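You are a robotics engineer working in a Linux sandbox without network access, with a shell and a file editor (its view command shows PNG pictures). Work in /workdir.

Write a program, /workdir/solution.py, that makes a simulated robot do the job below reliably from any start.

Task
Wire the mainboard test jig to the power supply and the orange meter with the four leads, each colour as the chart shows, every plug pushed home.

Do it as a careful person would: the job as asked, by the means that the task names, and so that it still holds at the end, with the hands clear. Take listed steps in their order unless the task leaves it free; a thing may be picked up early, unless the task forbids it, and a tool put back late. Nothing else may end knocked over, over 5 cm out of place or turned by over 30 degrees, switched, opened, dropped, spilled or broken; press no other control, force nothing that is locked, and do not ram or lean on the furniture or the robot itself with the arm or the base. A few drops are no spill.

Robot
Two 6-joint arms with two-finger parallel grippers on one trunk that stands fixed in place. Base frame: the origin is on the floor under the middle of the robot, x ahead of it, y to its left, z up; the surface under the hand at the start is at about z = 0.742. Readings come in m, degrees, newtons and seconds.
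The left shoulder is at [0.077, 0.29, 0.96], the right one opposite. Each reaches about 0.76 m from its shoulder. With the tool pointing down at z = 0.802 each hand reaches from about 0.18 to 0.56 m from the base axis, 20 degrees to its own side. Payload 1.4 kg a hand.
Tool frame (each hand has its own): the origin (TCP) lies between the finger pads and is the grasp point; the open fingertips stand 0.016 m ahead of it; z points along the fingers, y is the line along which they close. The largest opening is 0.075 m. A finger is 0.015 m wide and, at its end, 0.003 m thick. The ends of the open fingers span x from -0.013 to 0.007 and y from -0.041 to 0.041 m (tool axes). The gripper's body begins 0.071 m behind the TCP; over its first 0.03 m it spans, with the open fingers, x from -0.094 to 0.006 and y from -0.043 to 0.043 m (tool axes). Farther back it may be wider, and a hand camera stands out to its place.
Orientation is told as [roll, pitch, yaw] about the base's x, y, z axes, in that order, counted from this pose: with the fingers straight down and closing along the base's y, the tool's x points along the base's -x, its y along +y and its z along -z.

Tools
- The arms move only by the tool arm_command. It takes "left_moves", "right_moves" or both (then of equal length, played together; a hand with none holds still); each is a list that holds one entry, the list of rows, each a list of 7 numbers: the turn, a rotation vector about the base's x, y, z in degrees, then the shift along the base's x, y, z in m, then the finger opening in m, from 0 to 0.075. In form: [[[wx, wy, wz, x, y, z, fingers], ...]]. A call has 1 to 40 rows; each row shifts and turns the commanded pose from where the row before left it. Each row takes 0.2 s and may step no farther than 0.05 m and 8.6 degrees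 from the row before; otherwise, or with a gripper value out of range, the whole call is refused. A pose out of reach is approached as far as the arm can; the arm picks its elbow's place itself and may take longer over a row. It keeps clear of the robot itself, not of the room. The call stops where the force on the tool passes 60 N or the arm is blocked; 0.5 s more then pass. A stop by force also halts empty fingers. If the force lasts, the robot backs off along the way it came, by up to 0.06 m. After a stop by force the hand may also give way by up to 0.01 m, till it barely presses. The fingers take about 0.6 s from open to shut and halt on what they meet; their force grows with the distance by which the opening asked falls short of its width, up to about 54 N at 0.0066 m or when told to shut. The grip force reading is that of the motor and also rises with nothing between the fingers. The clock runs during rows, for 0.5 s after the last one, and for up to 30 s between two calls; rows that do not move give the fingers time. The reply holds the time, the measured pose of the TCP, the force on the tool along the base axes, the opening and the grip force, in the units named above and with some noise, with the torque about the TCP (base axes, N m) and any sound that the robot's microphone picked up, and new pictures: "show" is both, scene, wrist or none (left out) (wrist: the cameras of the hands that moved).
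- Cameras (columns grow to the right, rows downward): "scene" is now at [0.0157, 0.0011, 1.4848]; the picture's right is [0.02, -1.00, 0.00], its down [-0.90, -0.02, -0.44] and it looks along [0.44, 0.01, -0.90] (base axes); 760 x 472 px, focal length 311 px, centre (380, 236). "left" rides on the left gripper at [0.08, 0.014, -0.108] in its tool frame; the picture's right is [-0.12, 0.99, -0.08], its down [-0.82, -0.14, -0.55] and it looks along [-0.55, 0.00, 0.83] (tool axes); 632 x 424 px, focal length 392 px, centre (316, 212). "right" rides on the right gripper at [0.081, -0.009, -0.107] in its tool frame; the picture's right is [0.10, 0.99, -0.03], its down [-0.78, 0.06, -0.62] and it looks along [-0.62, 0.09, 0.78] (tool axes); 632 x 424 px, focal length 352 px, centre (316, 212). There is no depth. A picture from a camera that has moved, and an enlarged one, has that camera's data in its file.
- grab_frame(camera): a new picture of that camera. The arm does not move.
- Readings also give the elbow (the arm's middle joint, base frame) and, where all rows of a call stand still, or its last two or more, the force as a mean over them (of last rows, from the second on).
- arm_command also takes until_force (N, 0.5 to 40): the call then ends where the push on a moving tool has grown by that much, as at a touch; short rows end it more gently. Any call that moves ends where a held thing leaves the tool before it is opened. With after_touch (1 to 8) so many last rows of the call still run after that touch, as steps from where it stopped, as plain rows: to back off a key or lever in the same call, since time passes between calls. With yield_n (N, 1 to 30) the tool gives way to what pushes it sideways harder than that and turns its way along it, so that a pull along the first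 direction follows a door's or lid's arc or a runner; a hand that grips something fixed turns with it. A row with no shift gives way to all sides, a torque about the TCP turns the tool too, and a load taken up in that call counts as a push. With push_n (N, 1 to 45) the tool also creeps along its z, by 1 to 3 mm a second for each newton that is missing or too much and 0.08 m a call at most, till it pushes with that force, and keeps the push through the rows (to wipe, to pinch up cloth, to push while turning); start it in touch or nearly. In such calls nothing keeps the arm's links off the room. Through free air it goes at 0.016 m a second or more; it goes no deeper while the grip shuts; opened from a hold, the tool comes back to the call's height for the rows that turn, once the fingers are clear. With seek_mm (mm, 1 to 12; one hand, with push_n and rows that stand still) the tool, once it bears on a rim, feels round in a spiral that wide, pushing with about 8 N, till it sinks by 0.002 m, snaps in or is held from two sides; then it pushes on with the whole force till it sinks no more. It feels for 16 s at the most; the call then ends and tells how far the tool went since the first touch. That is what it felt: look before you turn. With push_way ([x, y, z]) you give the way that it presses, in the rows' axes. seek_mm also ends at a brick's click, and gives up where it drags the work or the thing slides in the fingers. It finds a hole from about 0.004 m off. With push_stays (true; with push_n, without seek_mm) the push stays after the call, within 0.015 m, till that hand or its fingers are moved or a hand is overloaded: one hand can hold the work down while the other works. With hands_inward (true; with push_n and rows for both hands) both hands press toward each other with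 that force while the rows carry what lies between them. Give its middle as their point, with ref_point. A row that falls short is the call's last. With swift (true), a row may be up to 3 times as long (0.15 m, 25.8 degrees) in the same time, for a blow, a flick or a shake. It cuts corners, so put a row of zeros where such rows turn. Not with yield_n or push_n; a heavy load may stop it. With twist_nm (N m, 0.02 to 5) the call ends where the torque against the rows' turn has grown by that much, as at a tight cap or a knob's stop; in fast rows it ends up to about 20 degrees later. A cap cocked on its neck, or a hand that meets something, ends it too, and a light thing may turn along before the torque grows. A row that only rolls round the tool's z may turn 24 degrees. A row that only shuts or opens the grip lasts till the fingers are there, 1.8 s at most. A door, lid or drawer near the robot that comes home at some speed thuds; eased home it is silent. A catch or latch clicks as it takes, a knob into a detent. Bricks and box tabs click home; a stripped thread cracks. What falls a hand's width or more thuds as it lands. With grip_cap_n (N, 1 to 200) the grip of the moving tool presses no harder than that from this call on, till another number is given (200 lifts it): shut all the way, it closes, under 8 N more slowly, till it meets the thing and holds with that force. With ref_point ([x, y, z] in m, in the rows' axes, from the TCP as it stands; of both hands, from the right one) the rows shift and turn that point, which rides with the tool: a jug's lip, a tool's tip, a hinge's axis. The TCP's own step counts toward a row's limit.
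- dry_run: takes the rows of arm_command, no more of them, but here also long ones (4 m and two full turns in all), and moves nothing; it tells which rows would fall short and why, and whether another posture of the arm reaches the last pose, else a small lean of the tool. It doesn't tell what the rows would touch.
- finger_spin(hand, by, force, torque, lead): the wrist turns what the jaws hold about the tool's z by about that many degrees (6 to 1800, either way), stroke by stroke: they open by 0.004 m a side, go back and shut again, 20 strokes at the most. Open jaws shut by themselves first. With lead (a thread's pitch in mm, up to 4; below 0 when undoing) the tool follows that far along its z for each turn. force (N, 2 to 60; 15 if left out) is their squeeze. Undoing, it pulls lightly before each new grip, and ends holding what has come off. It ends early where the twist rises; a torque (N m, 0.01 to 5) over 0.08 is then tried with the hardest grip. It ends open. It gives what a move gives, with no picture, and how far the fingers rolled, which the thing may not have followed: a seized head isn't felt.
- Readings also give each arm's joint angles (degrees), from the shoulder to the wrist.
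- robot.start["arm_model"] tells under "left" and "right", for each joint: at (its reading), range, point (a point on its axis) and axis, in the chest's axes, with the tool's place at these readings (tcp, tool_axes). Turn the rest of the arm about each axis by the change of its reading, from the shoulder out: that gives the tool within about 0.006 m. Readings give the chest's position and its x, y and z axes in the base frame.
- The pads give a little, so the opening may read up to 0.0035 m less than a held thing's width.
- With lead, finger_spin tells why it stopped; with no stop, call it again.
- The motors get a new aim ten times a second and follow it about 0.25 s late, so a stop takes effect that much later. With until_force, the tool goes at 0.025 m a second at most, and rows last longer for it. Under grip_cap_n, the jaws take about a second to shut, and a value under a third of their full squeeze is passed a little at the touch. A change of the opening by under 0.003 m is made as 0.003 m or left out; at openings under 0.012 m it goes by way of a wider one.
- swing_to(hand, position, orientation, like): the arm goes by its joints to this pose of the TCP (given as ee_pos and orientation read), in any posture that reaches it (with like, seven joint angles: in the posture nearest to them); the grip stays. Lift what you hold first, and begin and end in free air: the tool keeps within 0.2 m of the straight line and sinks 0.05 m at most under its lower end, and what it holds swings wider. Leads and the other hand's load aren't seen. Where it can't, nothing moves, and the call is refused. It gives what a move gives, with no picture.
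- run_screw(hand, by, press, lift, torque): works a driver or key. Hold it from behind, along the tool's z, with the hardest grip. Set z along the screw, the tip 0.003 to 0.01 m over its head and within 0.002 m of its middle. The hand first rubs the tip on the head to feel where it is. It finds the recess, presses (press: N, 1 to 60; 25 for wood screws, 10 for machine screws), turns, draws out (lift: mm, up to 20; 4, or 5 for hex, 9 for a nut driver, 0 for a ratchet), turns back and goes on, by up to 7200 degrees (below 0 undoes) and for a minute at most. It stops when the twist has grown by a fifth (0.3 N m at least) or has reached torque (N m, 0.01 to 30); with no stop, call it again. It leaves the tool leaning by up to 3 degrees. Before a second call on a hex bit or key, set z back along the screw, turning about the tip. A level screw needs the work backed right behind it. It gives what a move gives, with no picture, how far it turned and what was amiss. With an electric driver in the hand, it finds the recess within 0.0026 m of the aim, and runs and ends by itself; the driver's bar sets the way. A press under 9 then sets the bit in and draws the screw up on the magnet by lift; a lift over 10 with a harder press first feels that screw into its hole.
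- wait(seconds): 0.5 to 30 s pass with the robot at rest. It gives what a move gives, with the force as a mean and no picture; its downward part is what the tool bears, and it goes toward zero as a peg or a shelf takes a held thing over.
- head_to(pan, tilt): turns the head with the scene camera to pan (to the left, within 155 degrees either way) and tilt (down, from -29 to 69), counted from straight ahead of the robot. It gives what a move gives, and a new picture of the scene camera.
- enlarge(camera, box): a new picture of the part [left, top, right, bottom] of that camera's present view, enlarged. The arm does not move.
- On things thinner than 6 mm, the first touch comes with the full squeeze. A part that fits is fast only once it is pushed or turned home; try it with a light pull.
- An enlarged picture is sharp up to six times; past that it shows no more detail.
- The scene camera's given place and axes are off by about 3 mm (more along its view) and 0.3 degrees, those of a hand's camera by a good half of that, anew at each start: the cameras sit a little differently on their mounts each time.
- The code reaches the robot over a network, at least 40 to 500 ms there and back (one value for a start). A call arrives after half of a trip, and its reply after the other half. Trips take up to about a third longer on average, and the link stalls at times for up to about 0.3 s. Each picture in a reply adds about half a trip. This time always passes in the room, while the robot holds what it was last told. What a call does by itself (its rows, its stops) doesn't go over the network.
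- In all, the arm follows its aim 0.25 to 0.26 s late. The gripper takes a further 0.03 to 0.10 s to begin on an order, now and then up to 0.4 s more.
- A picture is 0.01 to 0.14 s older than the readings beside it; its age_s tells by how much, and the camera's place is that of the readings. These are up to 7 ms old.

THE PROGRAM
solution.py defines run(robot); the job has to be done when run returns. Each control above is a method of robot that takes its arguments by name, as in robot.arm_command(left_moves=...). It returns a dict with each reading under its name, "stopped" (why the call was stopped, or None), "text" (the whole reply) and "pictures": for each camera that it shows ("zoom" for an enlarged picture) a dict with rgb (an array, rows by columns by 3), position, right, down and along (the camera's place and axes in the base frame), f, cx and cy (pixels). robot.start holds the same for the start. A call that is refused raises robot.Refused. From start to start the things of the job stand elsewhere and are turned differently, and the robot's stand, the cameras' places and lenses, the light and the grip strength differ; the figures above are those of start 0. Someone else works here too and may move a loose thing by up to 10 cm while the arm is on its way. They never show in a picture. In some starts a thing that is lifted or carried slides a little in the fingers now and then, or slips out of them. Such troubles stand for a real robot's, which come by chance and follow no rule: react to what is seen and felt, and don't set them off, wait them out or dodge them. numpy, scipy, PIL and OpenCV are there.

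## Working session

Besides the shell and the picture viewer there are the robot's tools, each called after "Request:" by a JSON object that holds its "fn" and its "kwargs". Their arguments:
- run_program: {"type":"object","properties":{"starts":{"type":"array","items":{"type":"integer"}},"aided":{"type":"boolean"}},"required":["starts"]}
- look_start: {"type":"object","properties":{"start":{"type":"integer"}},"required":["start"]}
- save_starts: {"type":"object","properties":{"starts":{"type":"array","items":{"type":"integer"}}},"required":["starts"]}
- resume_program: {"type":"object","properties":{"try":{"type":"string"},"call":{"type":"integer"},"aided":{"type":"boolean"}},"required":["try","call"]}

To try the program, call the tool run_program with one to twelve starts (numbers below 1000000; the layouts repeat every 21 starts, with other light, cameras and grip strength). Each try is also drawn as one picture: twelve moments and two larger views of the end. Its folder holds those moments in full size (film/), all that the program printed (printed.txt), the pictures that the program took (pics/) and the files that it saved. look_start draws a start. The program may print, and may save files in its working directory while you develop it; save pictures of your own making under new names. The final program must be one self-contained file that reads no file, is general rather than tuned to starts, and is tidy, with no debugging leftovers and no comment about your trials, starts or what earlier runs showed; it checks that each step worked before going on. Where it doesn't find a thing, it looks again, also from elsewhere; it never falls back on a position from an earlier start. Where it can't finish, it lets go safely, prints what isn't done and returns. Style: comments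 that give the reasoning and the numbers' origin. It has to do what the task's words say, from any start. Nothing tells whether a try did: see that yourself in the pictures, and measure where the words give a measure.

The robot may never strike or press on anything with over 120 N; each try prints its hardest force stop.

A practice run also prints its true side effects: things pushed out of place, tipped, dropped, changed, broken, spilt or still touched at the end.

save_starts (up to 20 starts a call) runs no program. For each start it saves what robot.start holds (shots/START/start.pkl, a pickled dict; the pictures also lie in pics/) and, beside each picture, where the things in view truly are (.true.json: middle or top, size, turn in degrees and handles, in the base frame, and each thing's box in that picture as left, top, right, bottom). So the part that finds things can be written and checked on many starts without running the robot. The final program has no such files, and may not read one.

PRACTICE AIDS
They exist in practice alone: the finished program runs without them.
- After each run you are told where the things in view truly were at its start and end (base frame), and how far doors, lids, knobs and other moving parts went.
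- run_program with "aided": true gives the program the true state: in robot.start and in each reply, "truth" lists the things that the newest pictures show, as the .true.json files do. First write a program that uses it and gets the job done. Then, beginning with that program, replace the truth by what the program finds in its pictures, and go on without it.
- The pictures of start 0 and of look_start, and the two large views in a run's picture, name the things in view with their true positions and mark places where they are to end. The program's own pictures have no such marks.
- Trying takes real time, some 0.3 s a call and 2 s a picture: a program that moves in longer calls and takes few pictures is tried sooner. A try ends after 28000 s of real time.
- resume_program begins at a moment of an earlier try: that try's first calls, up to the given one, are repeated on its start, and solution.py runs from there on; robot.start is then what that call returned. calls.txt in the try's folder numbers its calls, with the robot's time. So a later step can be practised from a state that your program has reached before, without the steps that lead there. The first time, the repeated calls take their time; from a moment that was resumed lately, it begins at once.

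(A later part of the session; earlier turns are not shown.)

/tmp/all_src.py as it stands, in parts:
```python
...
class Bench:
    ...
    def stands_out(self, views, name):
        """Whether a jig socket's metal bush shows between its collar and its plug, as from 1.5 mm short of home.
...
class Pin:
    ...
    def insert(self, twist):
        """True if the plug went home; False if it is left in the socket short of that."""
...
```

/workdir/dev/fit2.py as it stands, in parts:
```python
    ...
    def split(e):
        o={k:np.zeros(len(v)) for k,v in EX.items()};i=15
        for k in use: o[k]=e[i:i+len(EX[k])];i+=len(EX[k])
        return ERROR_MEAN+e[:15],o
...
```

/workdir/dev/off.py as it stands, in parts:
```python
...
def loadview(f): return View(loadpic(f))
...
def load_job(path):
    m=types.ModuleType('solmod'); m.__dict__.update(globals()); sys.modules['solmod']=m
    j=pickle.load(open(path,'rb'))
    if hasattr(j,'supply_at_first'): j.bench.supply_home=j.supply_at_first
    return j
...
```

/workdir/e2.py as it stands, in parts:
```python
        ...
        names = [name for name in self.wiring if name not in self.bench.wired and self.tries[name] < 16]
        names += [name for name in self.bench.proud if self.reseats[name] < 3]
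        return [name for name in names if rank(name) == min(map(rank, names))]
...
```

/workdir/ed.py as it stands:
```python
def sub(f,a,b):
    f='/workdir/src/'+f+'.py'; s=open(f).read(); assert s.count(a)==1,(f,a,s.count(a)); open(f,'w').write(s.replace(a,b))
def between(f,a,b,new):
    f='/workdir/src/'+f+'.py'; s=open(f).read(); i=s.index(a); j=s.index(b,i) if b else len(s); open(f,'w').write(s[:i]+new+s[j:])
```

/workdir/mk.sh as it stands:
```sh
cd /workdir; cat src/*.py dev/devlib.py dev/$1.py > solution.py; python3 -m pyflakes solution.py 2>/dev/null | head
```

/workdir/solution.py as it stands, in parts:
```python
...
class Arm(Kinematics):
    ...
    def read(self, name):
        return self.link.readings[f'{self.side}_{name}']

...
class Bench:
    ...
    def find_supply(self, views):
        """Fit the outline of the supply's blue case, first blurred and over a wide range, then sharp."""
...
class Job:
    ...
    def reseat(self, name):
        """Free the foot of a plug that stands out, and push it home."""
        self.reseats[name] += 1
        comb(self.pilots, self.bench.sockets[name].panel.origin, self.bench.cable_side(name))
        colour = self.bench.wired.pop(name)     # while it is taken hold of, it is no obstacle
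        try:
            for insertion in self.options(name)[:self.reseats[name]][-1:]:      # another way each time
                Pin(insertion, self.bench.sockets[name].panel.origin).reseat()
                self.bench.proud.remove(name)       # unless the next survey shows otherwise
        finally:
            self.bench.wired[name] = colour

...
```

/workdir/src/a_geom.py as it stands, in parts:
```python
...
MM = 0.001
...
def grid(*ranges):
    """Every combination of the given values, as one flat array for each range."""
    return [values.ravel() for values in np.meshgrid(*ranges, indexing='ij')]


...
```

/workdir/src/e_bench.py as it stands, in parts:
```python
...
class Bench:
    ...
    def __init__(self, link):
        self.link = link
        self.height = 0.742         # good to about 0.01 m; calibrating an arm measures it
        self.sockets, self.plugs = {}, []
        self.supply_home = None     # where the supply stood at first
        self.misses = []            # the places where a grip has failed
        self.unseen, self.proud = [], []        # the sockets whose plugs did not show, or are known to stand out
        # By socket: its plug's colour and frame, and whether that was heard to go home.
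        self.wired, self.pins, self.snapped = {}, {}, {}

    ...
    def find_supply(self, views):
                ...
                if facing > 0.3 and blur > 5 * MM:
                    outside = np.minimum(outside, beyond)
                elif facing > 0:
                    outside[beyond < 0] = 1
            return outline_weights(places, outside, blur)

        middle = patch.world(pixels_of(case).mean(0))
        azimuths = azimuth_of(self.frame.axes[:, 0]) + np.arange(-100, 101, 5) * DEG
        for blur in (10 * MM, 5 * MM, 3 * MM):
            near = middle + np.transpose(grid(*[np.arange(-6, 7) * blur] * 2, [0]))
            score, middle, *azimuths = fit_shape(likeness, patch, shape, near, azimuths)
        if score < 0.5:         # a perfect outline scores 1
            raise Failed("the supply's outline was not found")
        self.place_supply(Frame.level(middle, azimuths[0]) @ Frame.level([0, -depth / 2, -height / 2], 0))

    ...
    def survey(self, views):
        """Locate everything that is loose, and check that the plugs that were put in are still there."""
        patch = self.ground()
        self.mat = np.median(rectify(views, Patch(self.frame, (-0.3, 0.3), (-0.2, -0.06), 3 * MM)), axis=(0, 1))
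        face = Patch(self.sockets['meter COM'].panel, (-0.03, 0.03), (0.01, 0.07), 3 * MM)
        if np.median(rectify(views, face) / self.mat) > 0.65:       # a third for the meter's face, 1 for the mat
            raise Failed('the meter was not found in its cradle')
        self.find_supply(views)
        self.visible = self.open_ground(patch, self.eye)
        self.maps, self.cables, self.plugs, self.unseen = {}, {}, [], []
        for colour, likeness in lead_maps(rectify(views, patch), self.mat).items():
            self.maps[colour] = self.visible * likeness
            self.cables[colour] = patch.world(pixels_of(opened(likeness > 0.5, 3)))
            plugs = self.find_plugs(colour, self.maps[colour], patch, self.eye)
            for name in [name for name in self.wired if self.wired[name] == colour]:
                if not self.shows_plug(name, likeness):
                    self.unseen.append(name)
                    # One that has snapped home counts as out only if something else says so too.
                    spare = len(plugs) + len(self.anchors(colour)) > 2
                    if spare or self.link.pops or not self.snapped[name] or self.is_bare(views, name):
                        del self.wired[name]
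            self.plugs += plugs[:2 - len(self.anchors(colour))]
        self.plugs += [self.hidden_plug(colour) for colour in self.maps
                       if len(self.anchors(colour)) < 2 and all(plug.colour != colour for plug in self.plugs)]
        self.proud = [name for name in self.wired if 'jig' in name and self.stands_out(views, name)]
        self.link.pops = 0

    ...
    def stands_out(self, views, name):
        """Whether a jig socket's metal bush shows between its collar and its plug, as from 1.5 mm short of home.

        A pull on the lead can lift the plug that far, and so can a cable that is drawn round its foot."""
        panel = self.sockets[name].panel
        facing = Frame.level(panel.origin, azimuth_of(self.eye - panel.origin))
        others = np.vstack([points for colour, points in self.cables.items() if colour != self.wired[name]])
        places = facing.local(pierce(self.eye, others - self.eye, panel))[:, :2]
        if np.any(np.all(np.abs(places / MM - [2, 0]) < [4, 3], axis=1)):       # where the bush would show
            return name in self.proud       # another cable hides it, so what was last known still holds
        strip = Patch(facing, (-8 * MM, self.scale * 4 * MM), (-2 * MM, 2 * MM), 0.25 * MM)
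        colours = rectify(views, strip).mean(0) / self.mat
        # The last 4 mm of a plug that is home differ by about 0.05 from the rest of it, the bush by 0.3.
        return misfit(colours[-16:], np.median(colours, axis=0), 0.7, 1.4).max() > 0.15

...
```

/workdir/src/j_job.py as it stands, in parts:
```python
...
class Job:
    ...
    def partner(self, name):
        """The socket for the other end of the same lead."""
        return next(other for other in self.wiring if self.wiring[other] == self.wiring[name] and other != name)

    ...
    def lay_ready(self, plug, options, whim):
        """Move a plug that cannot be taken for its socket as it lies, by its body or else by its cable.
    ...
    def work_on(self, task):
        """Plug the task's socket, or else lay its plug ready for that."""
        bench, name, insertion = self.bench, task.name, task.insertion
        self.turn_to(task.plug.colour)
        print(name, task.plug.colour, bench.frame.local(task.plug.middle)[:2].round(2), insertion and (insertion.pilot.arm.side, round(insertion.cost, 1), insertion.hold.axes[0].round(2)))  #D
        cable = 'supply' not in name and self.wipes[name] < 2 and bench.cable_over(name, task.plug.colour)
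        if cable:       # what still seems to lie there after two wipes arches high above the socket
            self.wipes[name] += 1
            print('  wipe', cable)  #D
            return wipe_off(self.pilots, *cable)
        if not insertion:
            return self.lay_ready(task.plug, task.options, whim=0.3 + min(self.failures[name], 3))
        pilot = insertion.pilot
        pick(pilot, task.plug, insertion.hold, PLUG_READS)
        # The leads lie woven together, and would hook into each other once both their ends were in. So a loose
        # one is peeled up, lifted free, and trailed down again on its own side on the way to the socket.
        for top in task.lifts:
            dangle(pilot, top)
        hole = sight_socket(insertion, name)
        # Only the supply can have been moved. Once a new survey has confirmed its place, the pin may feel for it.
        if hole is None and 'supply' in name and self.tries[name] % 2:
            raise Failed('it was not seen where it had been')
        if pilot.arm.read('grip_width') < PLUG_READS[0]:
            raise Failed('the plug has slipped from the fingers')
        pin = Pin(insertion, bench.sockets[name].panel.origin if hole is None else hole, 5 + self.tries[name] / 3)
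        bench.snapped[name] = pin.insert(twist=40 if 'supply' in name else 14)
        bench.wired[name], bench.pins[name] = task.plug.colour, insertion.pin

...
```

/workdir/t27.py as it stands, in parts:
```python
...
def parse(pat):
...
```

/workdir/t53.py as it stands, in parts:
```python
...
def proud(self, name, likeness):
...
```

View /workdir/runs/091_start130/film.png

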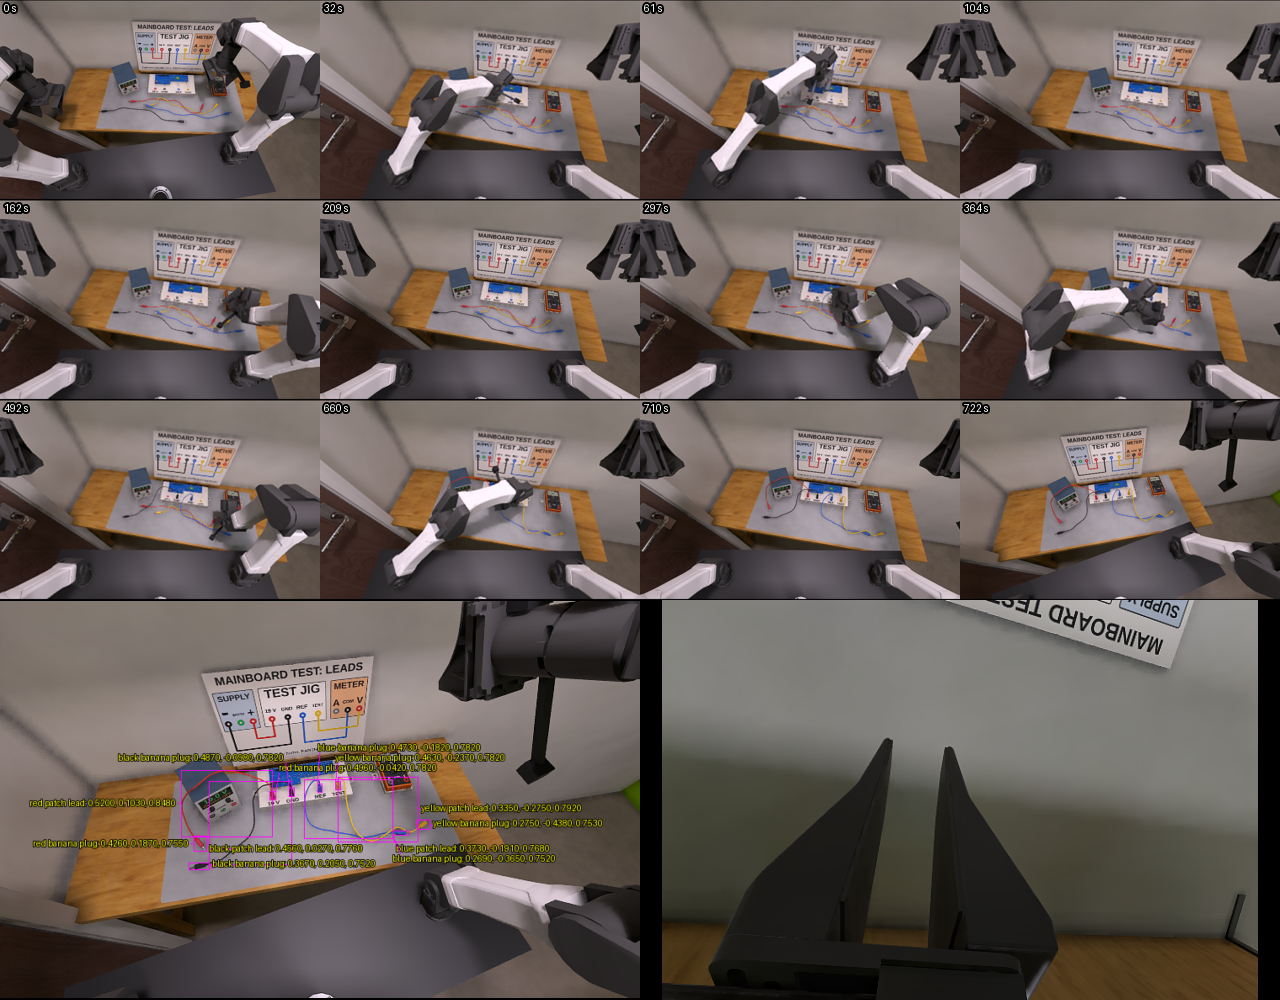

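View /workdir/runs/091_start131/film.png

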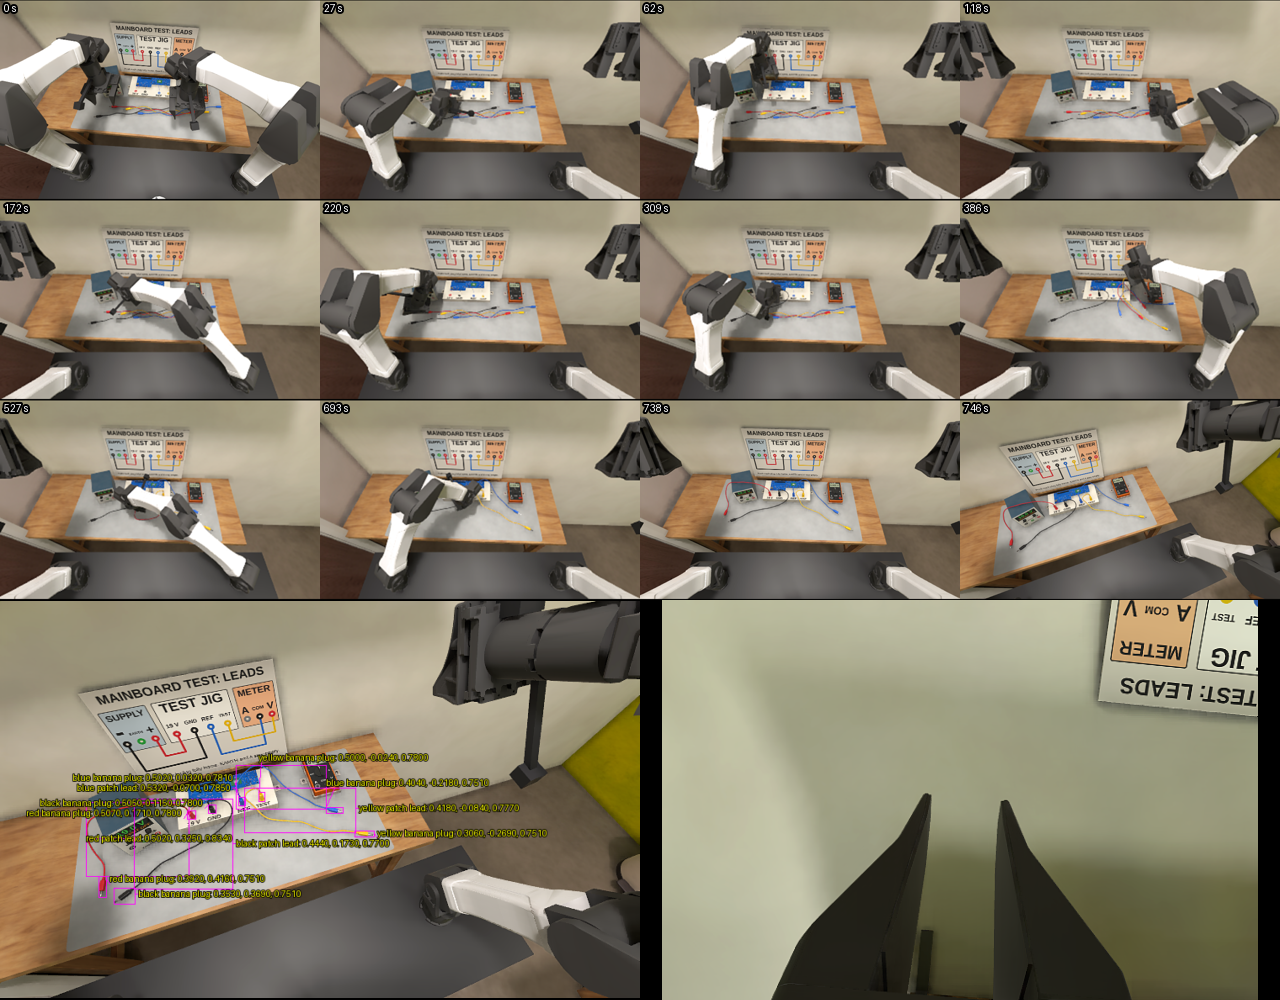

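View /workdir/runs/091_start117/film.png

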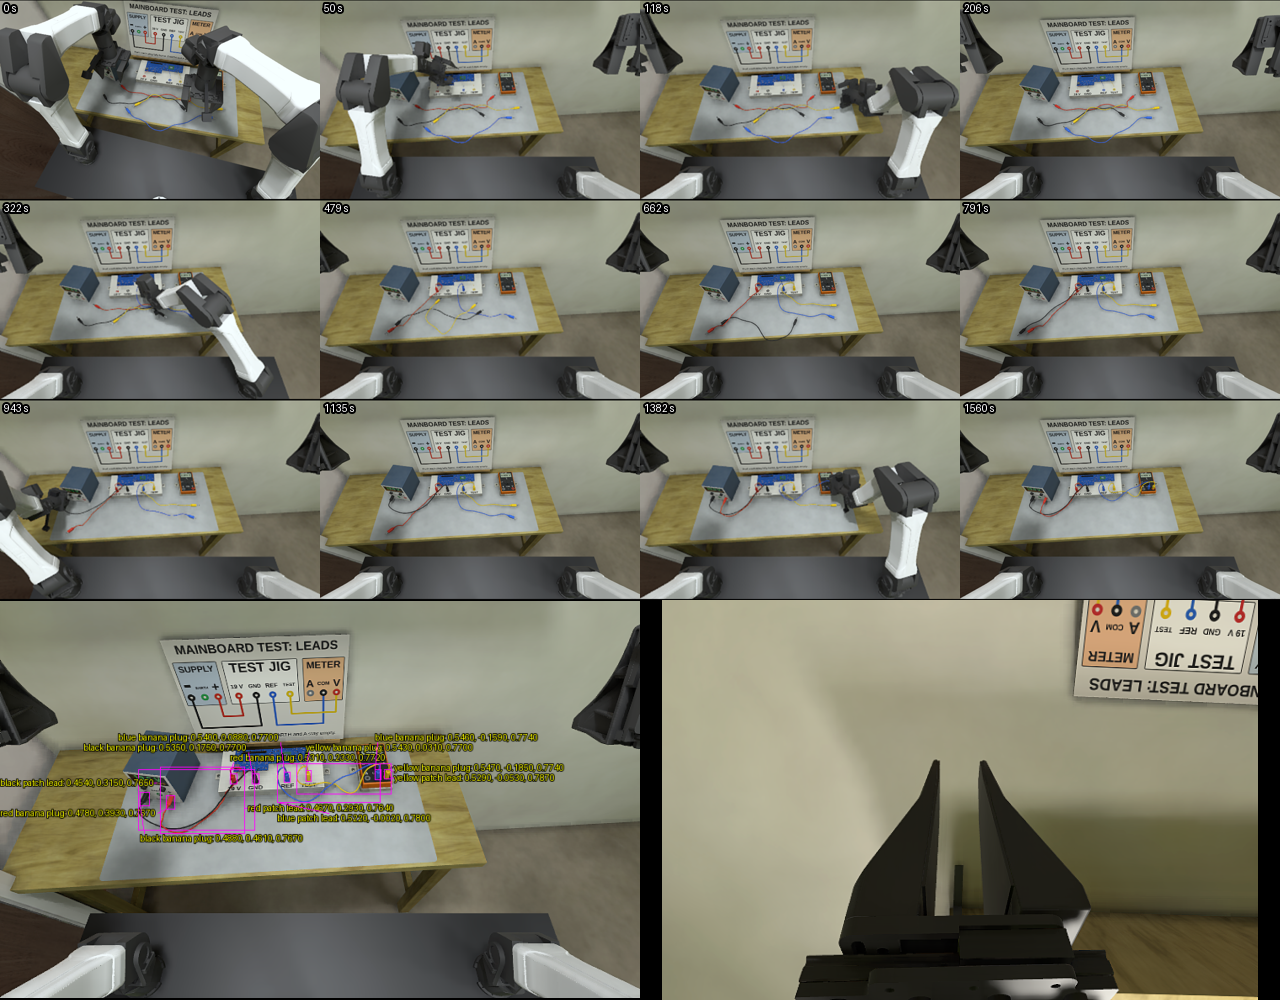

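```bash
cd /workdir && grep -n "def fit_shape" -A32 src/*.py | cut -d- -f3- ; grep -n "def outline_weights" -A12 src/*.py | cut -d- -f3-; grep -n "def opened" -A14 src/*.py | cut -d- -f3-; cat dev/devlib.py; grep head_to runs/091_start117/calls.txt | awk '{printf "%s@%s ",$1,$2}'; grep grab_frame runs/091_start117/calls.txt | awk '{printf "%s ",$1}'; ls runs/08[0-4]* | head -60
```

```text
src/d_see.py:125:def fit_shape(image, patch, shape, points, azimuths):
    """The level pose near the given candidates at which a shape's weighted samples of the image sum highest.

    `shape` gives sample places and weights for an azimuth. Returns the score, the place and the azimuth."""
    def score(point, azimuth):
        places, weights = shape(azimuth)
        return sample(image, patch.pixel(point[..., None, :] + places @ turn(UP, azimuth)[:, :2].T)) @ weights

    scores = np.array([score(points, azimuth) for azimuth in azimuths])
    a, p = np.unravel_index(scores.argmax(), scores.shape)

    def pose(x):
        return points[p] + [x[0] * MM, x[1] * MM, 0], azimuths[a] + x[2] * 2 * DEG

    best = minimize(lambda x: -score(*pose(x)), np.zeros(3), method='Nelder-Mead',
                    options={'initial_simplex': np.eye(4, 3), 'xatol': 0.05})
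    return -best.fun, *pose(best.x)


def trace(toll, start, end=None):
    """The pixels of the cheapest way through an image of tolls, on which a cable costs 1 and all else more.

    Without an end, the way leads to where it has gained the most by following the cable."""
    index = np.arange(toll.size).reshape(toll.shape)
    steps = [(index[:, :-1], index[:, 1:], 1), (index[:-1], index[1:], 1),
             (index[:-1, :-1], index[1:, 1:], 2 ** 0.5), (index[:-1, 1:], index[1:, :-1], 2 ** 0.5)]
    here, there, length = np.hstack([np.reshape(np.broadcast_arrays(*step), (3, -1)) for step in steps])
    here, there = here.astype(int), there.astype(int)
    graph = sparse.csr_matrix((length * (toll.flat[here] + toll.flat[there]) / 2, (here, there)), (toll.size,) * 2)

    def node(pixel):
        return np.ravel_multi_index(np.int32(pixel[::-1] + 0.5), toll.shape, mode='clip')

src/d_see.py:118:def outline_weights(places, outside, blur):
    """Weights that take the mean just inside an outline less the mean just outside it."""
    weights = -outside * np.exp(-0.5 * (outside / blur) ** 2)
    weights /= np.where(weights > 0, weights[weights > 0].sum(), -weights[weights < 0].sum())
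    return places[np.abs(outside) < 3 * blur], weights[np.abs(outside) < 3 * blur]


def fit_shape(image, patch, shape, points, azimuths):
    """The level pose near the given candidates at which a shape's weighted samples of the image sum highest.

    `shape` gives sample places and weights for an azimuth. Returns the score, the place and the azimuth."""
    def score(point, azimuth):
        places, weights = shape(azimuth)
src/d_see.py:14:def opened(mask, diameter):
    return cv2.morphologyEx(np.uint8(mask), cv2.MORPH_OPEN, disc(diameter)) > 0


def largest_part(mask):
    labels, count = ndimage.label(mask)
    return labels == 1 + np.argmax(np.bincount(labels.ravel())[1:]) if count else mask


def pixels_of(mask):
    return np.argwhere(mask)[:, ::-1]


def peaks(score, least, spacing):
    """Local maxima of a score image as (column, row), the highest first."""

import pickle,time,sys,types
np.set_printoptions(precision=4,suppress=True,linewidth=250,legacy='1.25')
class Rec:
    def __init__(s,robot): s.r=robot; s.log=[('start',{},s.strip(robot.start))]; s.Refused=robot.Refused; s.start=robot.start; s.last=robot.start; s.base=0
    def strip(s,r):
        r=dict(r); r['pictures']={c:{k:v for k,v in p.items() if k!='rgb'} for c,p in r.get('pictures',{}).items()}; return r
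    def __getattr__(s,n):
        if n.startswith('__'): raise AttributeError(n)
        def f(**k):
            r=getattr(s.r,n)(**k); s.log.append((n,k,s.strip(r))); s.last=r
            if r.get('heard') or r.get('stopped'): print('  [%d] heard'%(len(s.log)-1+s.base),r.get('heard'),'stopped',r.get('stopped'))
            if 'out of reach' in r.get('text',''): print([l for l in r['text'].split(chr(10)) if 'reach' in l])
            return r
        return f
    def save(s): pickle.dump(s.log,open('log.pkl','wb'))
def _mod():
    m=types.ModuleType('solmod'); m.__dict__.update(globals()); m.__name__='solmod'; sys.modules['solmod']=m
    for v in list(globals().values()):
        if isinstance(v,type) and v.__module__==__name__: v.__module__='solmod'
    Link.__getstate__=lambda s:{'x':0}
def keep(rb,name,state):
    _mod(); pickle.dump(state,open(name+'.pkl','wb')); print('KEPT',name,'at call',len(rb.log)-1+rb.base,'t',round(rb.last.get('time',0)),'cpu',round(time.process_time()))
def back(rb,path):
    _mod(); st=pickle.load(open(path,'rb')); st.link.robot=rb; st.link.readings=rb.start; st.link.snaps=0; st.link.pops=0; return st
def true_plug(rb,near,cam='scene'):
    T=[t for t in rb.last.get('truth',[]) if 'plug' in t['name']]
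    return min(T,key=lambda t:norm(t['centre']-near)) if T else None
def plug_of(b,col,i): return sorted([p for p in b.plugs if p.colour==col],key=lambda p:b.frame.local(p.middle)[0])[i]
def tp(rb,near,cam='scene'):
    r=rb.grab_frame(camera=cam); t=true_plug(rb,near)
    return t
11@8.1 18@12.8 20@14.7 27@19.3 90@205.7 92@209.2 161@340.5 236@480.0 307@605.4 344@661.6 416@790.8 453@850.4 535@975.6 635@1134.6 672@1191.6 742@1311.3 806@1411.5 915@1559.4 2 4 7 9 33 35 37 39 41 43 45 47 49 51 53 55 57 59 62 64 66 68 70 72 74 76 78 80 82 84 86 88 120 189 264 372 478 566 697 767 831 runs/080_start36:
calls.txt
film.png
hang_1_0.jpg
log.pkl
printed.txt
solution.py

runs/081_start47:
calls.txt
film.png
log.pkl
printed.txt
s11.pkl
solution.py

runs/082_start49:
calls.txt
film.png
log.pkl
printed.txt
s14.pkl
s15.pkl
solution.py

runs/083_start49:
calls.txt
film.png
log.pkl
printed.txt
s14.pkl
s15.pkl
solution.py

runs/084_start51:
calls.txt
film.png
log.pkl
printed.txt
s12.pkl
solution.py
```

```bash
cd /workdir && sed -n '/^def sight_socket/,/^class Pin/p' src/i_skill.py; ls src; sed -n '/def hop/,$p' src/f_*.py; sed -n '/    def go/,/def hop/p' src/f_*.py
```

```text
def sight_socket(insertion, name):
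    """The socket's hole as the hand camera sees it, from a pose as near to the insertion's as shows it well."""
    pilot = insertion.pilot
    arm, bench, socket = pilot.arm, pilot.bench, pilot.bench.sockets[name]
    turns = pilot.random.normal(0, 1, (3000, 3)) * pilot.random.uniform(0, 0.9, (3000, 1))
    tool = Rotation.from_rotvec(turns).as_matrix() @ (insertion.pin @ insertion.hold).axes
    # 21 degrees off the tool's axis and 8 to one side, the view passes both the picture's edge and the held plug.
    aside = pilot.random.choice([-8, 8], len(tool)) * DEG
    sight = turn([0, 1, 0], -21 * DEG) @ turn([1, 0, 0], aside) @ UP
    distance = pilot.random.uniform(0.16, 0.26, len(tool))
    q = arm.solve(tool, socket.panel.origin - apply(tool, arm.mount.origin * [1, 0, 1] + distance[:, None] * sight))
    squareness = -apply(tool, sight) @ socket.panel.axes[:, 2]
    cost = norm(turns) + 2 * distance + 10 * np.maximum(0.45 - squareness, 0) - 0.5 * squareness
    cost += 100 * np.maximum(0.012 - pilot.room(q, PLUG_WIDTH), 0)
    patch = Patch(socket.panel, (-0.02, 0.02), (-0.02, 0.02), 0.4 * MM)
    for _ in range(2):
        best = cost.argmin()
        pilot.hop(q[best])
        views = arm.look(socket.panel.origin, 1200)
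        for ring in find_rings(views, patch, bench.scale * RING_RADIUS):
            miss, ray = ring.point - socket.panel.origin, unit(ring.point - views[0].frame.origin)
            print('  ring', ring.colour, round(ring.score, 2), (miss * 1e3).round(1), ((miss - ray * (miss @ ray)) * 1e3).round(1))  #D
            # The next socket is over twice that far away, and a cable across the ring takes up to half of its score.
            if ring.colour == socket.colour and ring.score > 0.45 and norm(miss) < 12 * MM:
                return ring.point - ray * (miss @ ray)      # along the ray the picture tells nothing
        cost[aside == aside[best]] += 1
    return None


class Pin:
a_geom.py
b_kin.py
c_arm.py
d_see.py
e_bench.py
f_plan.py
g_calib.py
h_hold.py
i_skill.py
j_job.py
    def hop(self, goal, slant=np.zeros(3)):
        """Go up, over and down: a cable met from above gives way, but one met from the side is dragged along.

        With a `slant`, the way down begins that far from the goal."""
        for end in (self.arm.q, self.shifted(goal, slant)):
            top = self.shifted(end, max(ARCH_HEIGHT - self.altitude(end[None])[0], 0) * UP)
            if min(np.abs(top - self.arm.q).max(), np.abs(top - goal).max()) > 2 * DEG:
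                self.go(top)
        self.go(goal)


    def go(self, goal, margin=0.02):
        """Go straight if that is free, else by way of a point that is sought ever farther from the middle.

        Straight legs drag a lead about the least, but a wrist that is bent far aside cannot always follow them."""
        arm, start = self.arm, self.arm.q
        ends = np.array([start, goal])
        margin = min(margin, self.clearance(ends, arm.opening).min() - 2 * MM)
        floor = min(ARCH_HEIGHT, *self.altitude(ends)) - 0.02
        for straight, spread in itertools.product([True, False] * 2, np.linspace(0, 1, 150)):
            via = ends.mean(0) + spread * self.random.normal(0, 0.4, 6)
            if straight:
                middle = arm.chain(ends).tcp.mean(0) + spread * self.random.normal([0, 0, 0.1], [0.12, 0.12, 0.06])
                via = arm.angles(arm.chain(via).tool, middle)
            path = np.vstack([self.leg(start, via, straight), self.leg(via, goal, straight)])
            if (np.abs(np.diff(path, axis=0)).max() < 12 * DEG and      # a longer step means that a joint flips
                    arm.slack(path).min() > min(0, arm.slack(start) - DEG) and
                    self.altitude(path).min() > floor and self.clearance(path, arm.opening).min() > margin):
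                return arm.move(path)
        raise Failed(f'no free way was found for the {arm.side} arm')

    def shifted(self, q, shift):
        """The pose that lies so far from q, or as much of the way there as there is room for."""
        tool, tcp = self.arm.pose(q)
        poses = self.arm.solve(tool, tcp + np.outer(np.linspace(0, 1, 10), shift))
        room = self.room(poses, self.arm.opening)
        return poses[np.argmin(np.r_[room[1:] > np.clip(room[0] - 2 * MM, 0, 0.01), False])]

    def hop(self, goal, slant=np.zeros(3)):
```

```bash
cd /workdir && python3 - <<'E'
import sys
sys.path.insert(0,'/workdir')
from ed import *
sub('e_bench','''        for blur in (10 * MM, 5 * MM, 3 * MM):
            near = middle + np.transpose(grid(*[np.arange(-6, 7) * blur] * 2, [0]))
''','''        # A cable that lies across the case cuts it in two, and the middle of one part may be 0.1 m off.
        for blur, steps in ((10 * MM, 12), (5 * MM, 6), (3 * MM, 6)):
            near = middle + np.transpose(grid(*[np.arange(-steps, steps + 1) * blur] * 2, [0]))
''')
sub('e_bench','''        if score < 0.5:         # a perfect outline scores 1
''','''        if score < 0.8: print('  supply score', round(score, 2))  #D
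        if score < 0.5 and self.supply_home: return print('SUPPLY NOT FOUND')  #D
        if score < 0.5:         # a perfect outline scores 1
''')
sub('e_bench',"# the sockets whose plugs did not show, or are known to stand out","# the sockets whose plugs did not show, and whose plugs may stand out")
sub('e_bench',"# another cable hides it, so what was last known still holds","# another cable hides it, so any doubt remains")
sub('j_job','''        if not insertion:
            return self.lay_ready(''','''        if self.partner(name) in bench.wired:       # handling the lead may lift that plug, so it is in doubt till seen
            bench.proud.add(self.partner(name))
        if not insertion:
            return self.lay_ready(''')
sub('e_bench',"self.unseen, self.proud = [], []        #","self.unseen, self.proud = [], set()     #")
sub('e_bench',"self.proud = [name for name in self.wired if 'jig' in name and self.stands_out(views, name)]","self.proud = {name for name in self.wired if 'jig' in name and self.stands_out(views, name)}")
E
grep -n "proud" src/*.py; sed -n '/def open_sockets/,/def trail/p' src/j_job.py
```

```text
src/e_bench.py:41:        self.unseen, self.proud = [], set()     # the sockets whose plugs did not show, and whose plugs may stand out
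src/e_bench.py:232:        self.proud = {name for name in self.wired if 'jig' in name and self.stands_out(views, name)}
src/e_bench.py:258:            return name in self.proud       # another cable hides it, so any doubt remains
src/h_hold.py:28:    if name in bench.proud:         # a plug that stands there already is to be taken by its faces
src/h_hold.py:45:        if name in bench.proud:     # the steeper the fingers, the harder they can push
src/j_job.py:62:            when = 0 if name not in self.bench.proud else 1 if self.reseats[name] else -1
src/j_job.py:66:        names += [name for name in self.bench.proud if self.reseats[name] < 4]
src/j_job.py:263:            bench.proud.add(self.partner(name))
src/j_job.py:291:                self.bench.proud.remove(name)       # unless the next survey shows otherwise
src/j_job.py:326:        tasks = [task for name in names if not angle and name not in self.bench.proud for task in self.tasks(name)]
src/j_job.py:337:            elif name in self.bench.proud:
src/j_job.py:352:                  f'the plug in {name} stands out' if name in self.bench.proud else
    def open_sockets(self):
        """The sockets whose turn it is. The jig is screwed down and comes first; the light meter comes last,
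        when little is left to do that could pull at it. A socket that keeps failing is put off, then given up.
        A plug that stands out is pushed in at once, before more cables arch over it, and if need be again when
        they have all come to rest."""
        def rank(name):
            when = 0 if name not in self.bench.proud else 1 if self.reseats[name] else -1
            return when, self.tries[name] // 8, ['jig', 'supply', 'meter'].index(name.split()[0])

        names = [name for name in self.wiring if name not in self.bench.wired and self.tries[name] < 16]
        names += [name for name in self.bench.proud if self.reseats[name] < 4]
        return [name for name in names if rank(name) == min(map(rank, names))]

    def trail(self, name):
```

```bash
cd /workdir && python3 - <<'E'
import sys
sys.path.insert(0,'/workdir')
from ed import *
sub('e_bench',"self.unseen, self.proud = [], set()     #","self.unseen, self.proud = [], []        #")
sub('e_bench',"self.proud = {name for name in self.wired if 'jig' in name and self.stands_out(views, name)}","self.proud = [name for name in self.wired if 'jig' in name and self.stands_out(views, name)]")
sub('j_job',"bench.proud.add(","bench.proud.append(")
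sub('j_job','''        A plug that stands out is pushed in at once, before more cables arch over it, and if need be again when
        they have all come to rest."""
        def rank(name):
            when = 0 if name not in self.bench.proud else 1 if self.reseats[name] else -1
            return when, self.tries[name] // 8, ['jig', 'supply', 'meter'].index(name.split()[0])
''','''        Plugs that may stand out are pushed in again once the cables have come to rest."""
        def rank(name):
            return name in self.bench.proud, self.tries[name] // 8, ['jig', 'supply', 'meter'].index(name.split()[0])
''')
sub('j_job',"if self.reseats[name] < 4]","if self.reseats[name] < 3]")
sub('j_job',"f'the plug in {name} stands out'","f'the plug in {name} may stand out'")
sub('j_job','"""Free the foot of a plug that stands out, and push it home."""','"""Free the foot of a plug that may stand out, and push it home."""')
E
bash mk.sh d6; python3 -c "import ast;ast.parse(open('solution.py').read())"; cat > t72.py <<'E'
exec(open('dev/off.py').read())
j=load_job('runs/084_start51/s12.pkl'); b=j.bench; print(hasattr(b,'views'), b.supply.origin)
V=[loadview('shots/9/pics/000_scene.png')]; t=time.time()
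try: b.find_supply(V)
except Failed as e: print(e)
print(time.time()-t,b.supply.origin)
E
python3 t72.py; cat sm.sh
```

```text
False [0.5384 0.2016 0.7423]
the supply was not found
0.07840728759765625 [0.5384 0.2016 0.7423]
for R in $(ls -d runs/$1_start* | sort -t t -k3 -n); do echo "== $R"; grep -v "^ \|KEPT\|^mount\|^cal" $R/printed.txt | cut -c1-150 | grep -v "^\(jig\|supply\|meter\) [A-Za-z0-9+ -]* \(red\|black\|blue\|yellow\) \[" | head -30; done; python3 ends.py $(ls -d runs/$1_start* | sort -t t -k3 -n)
```

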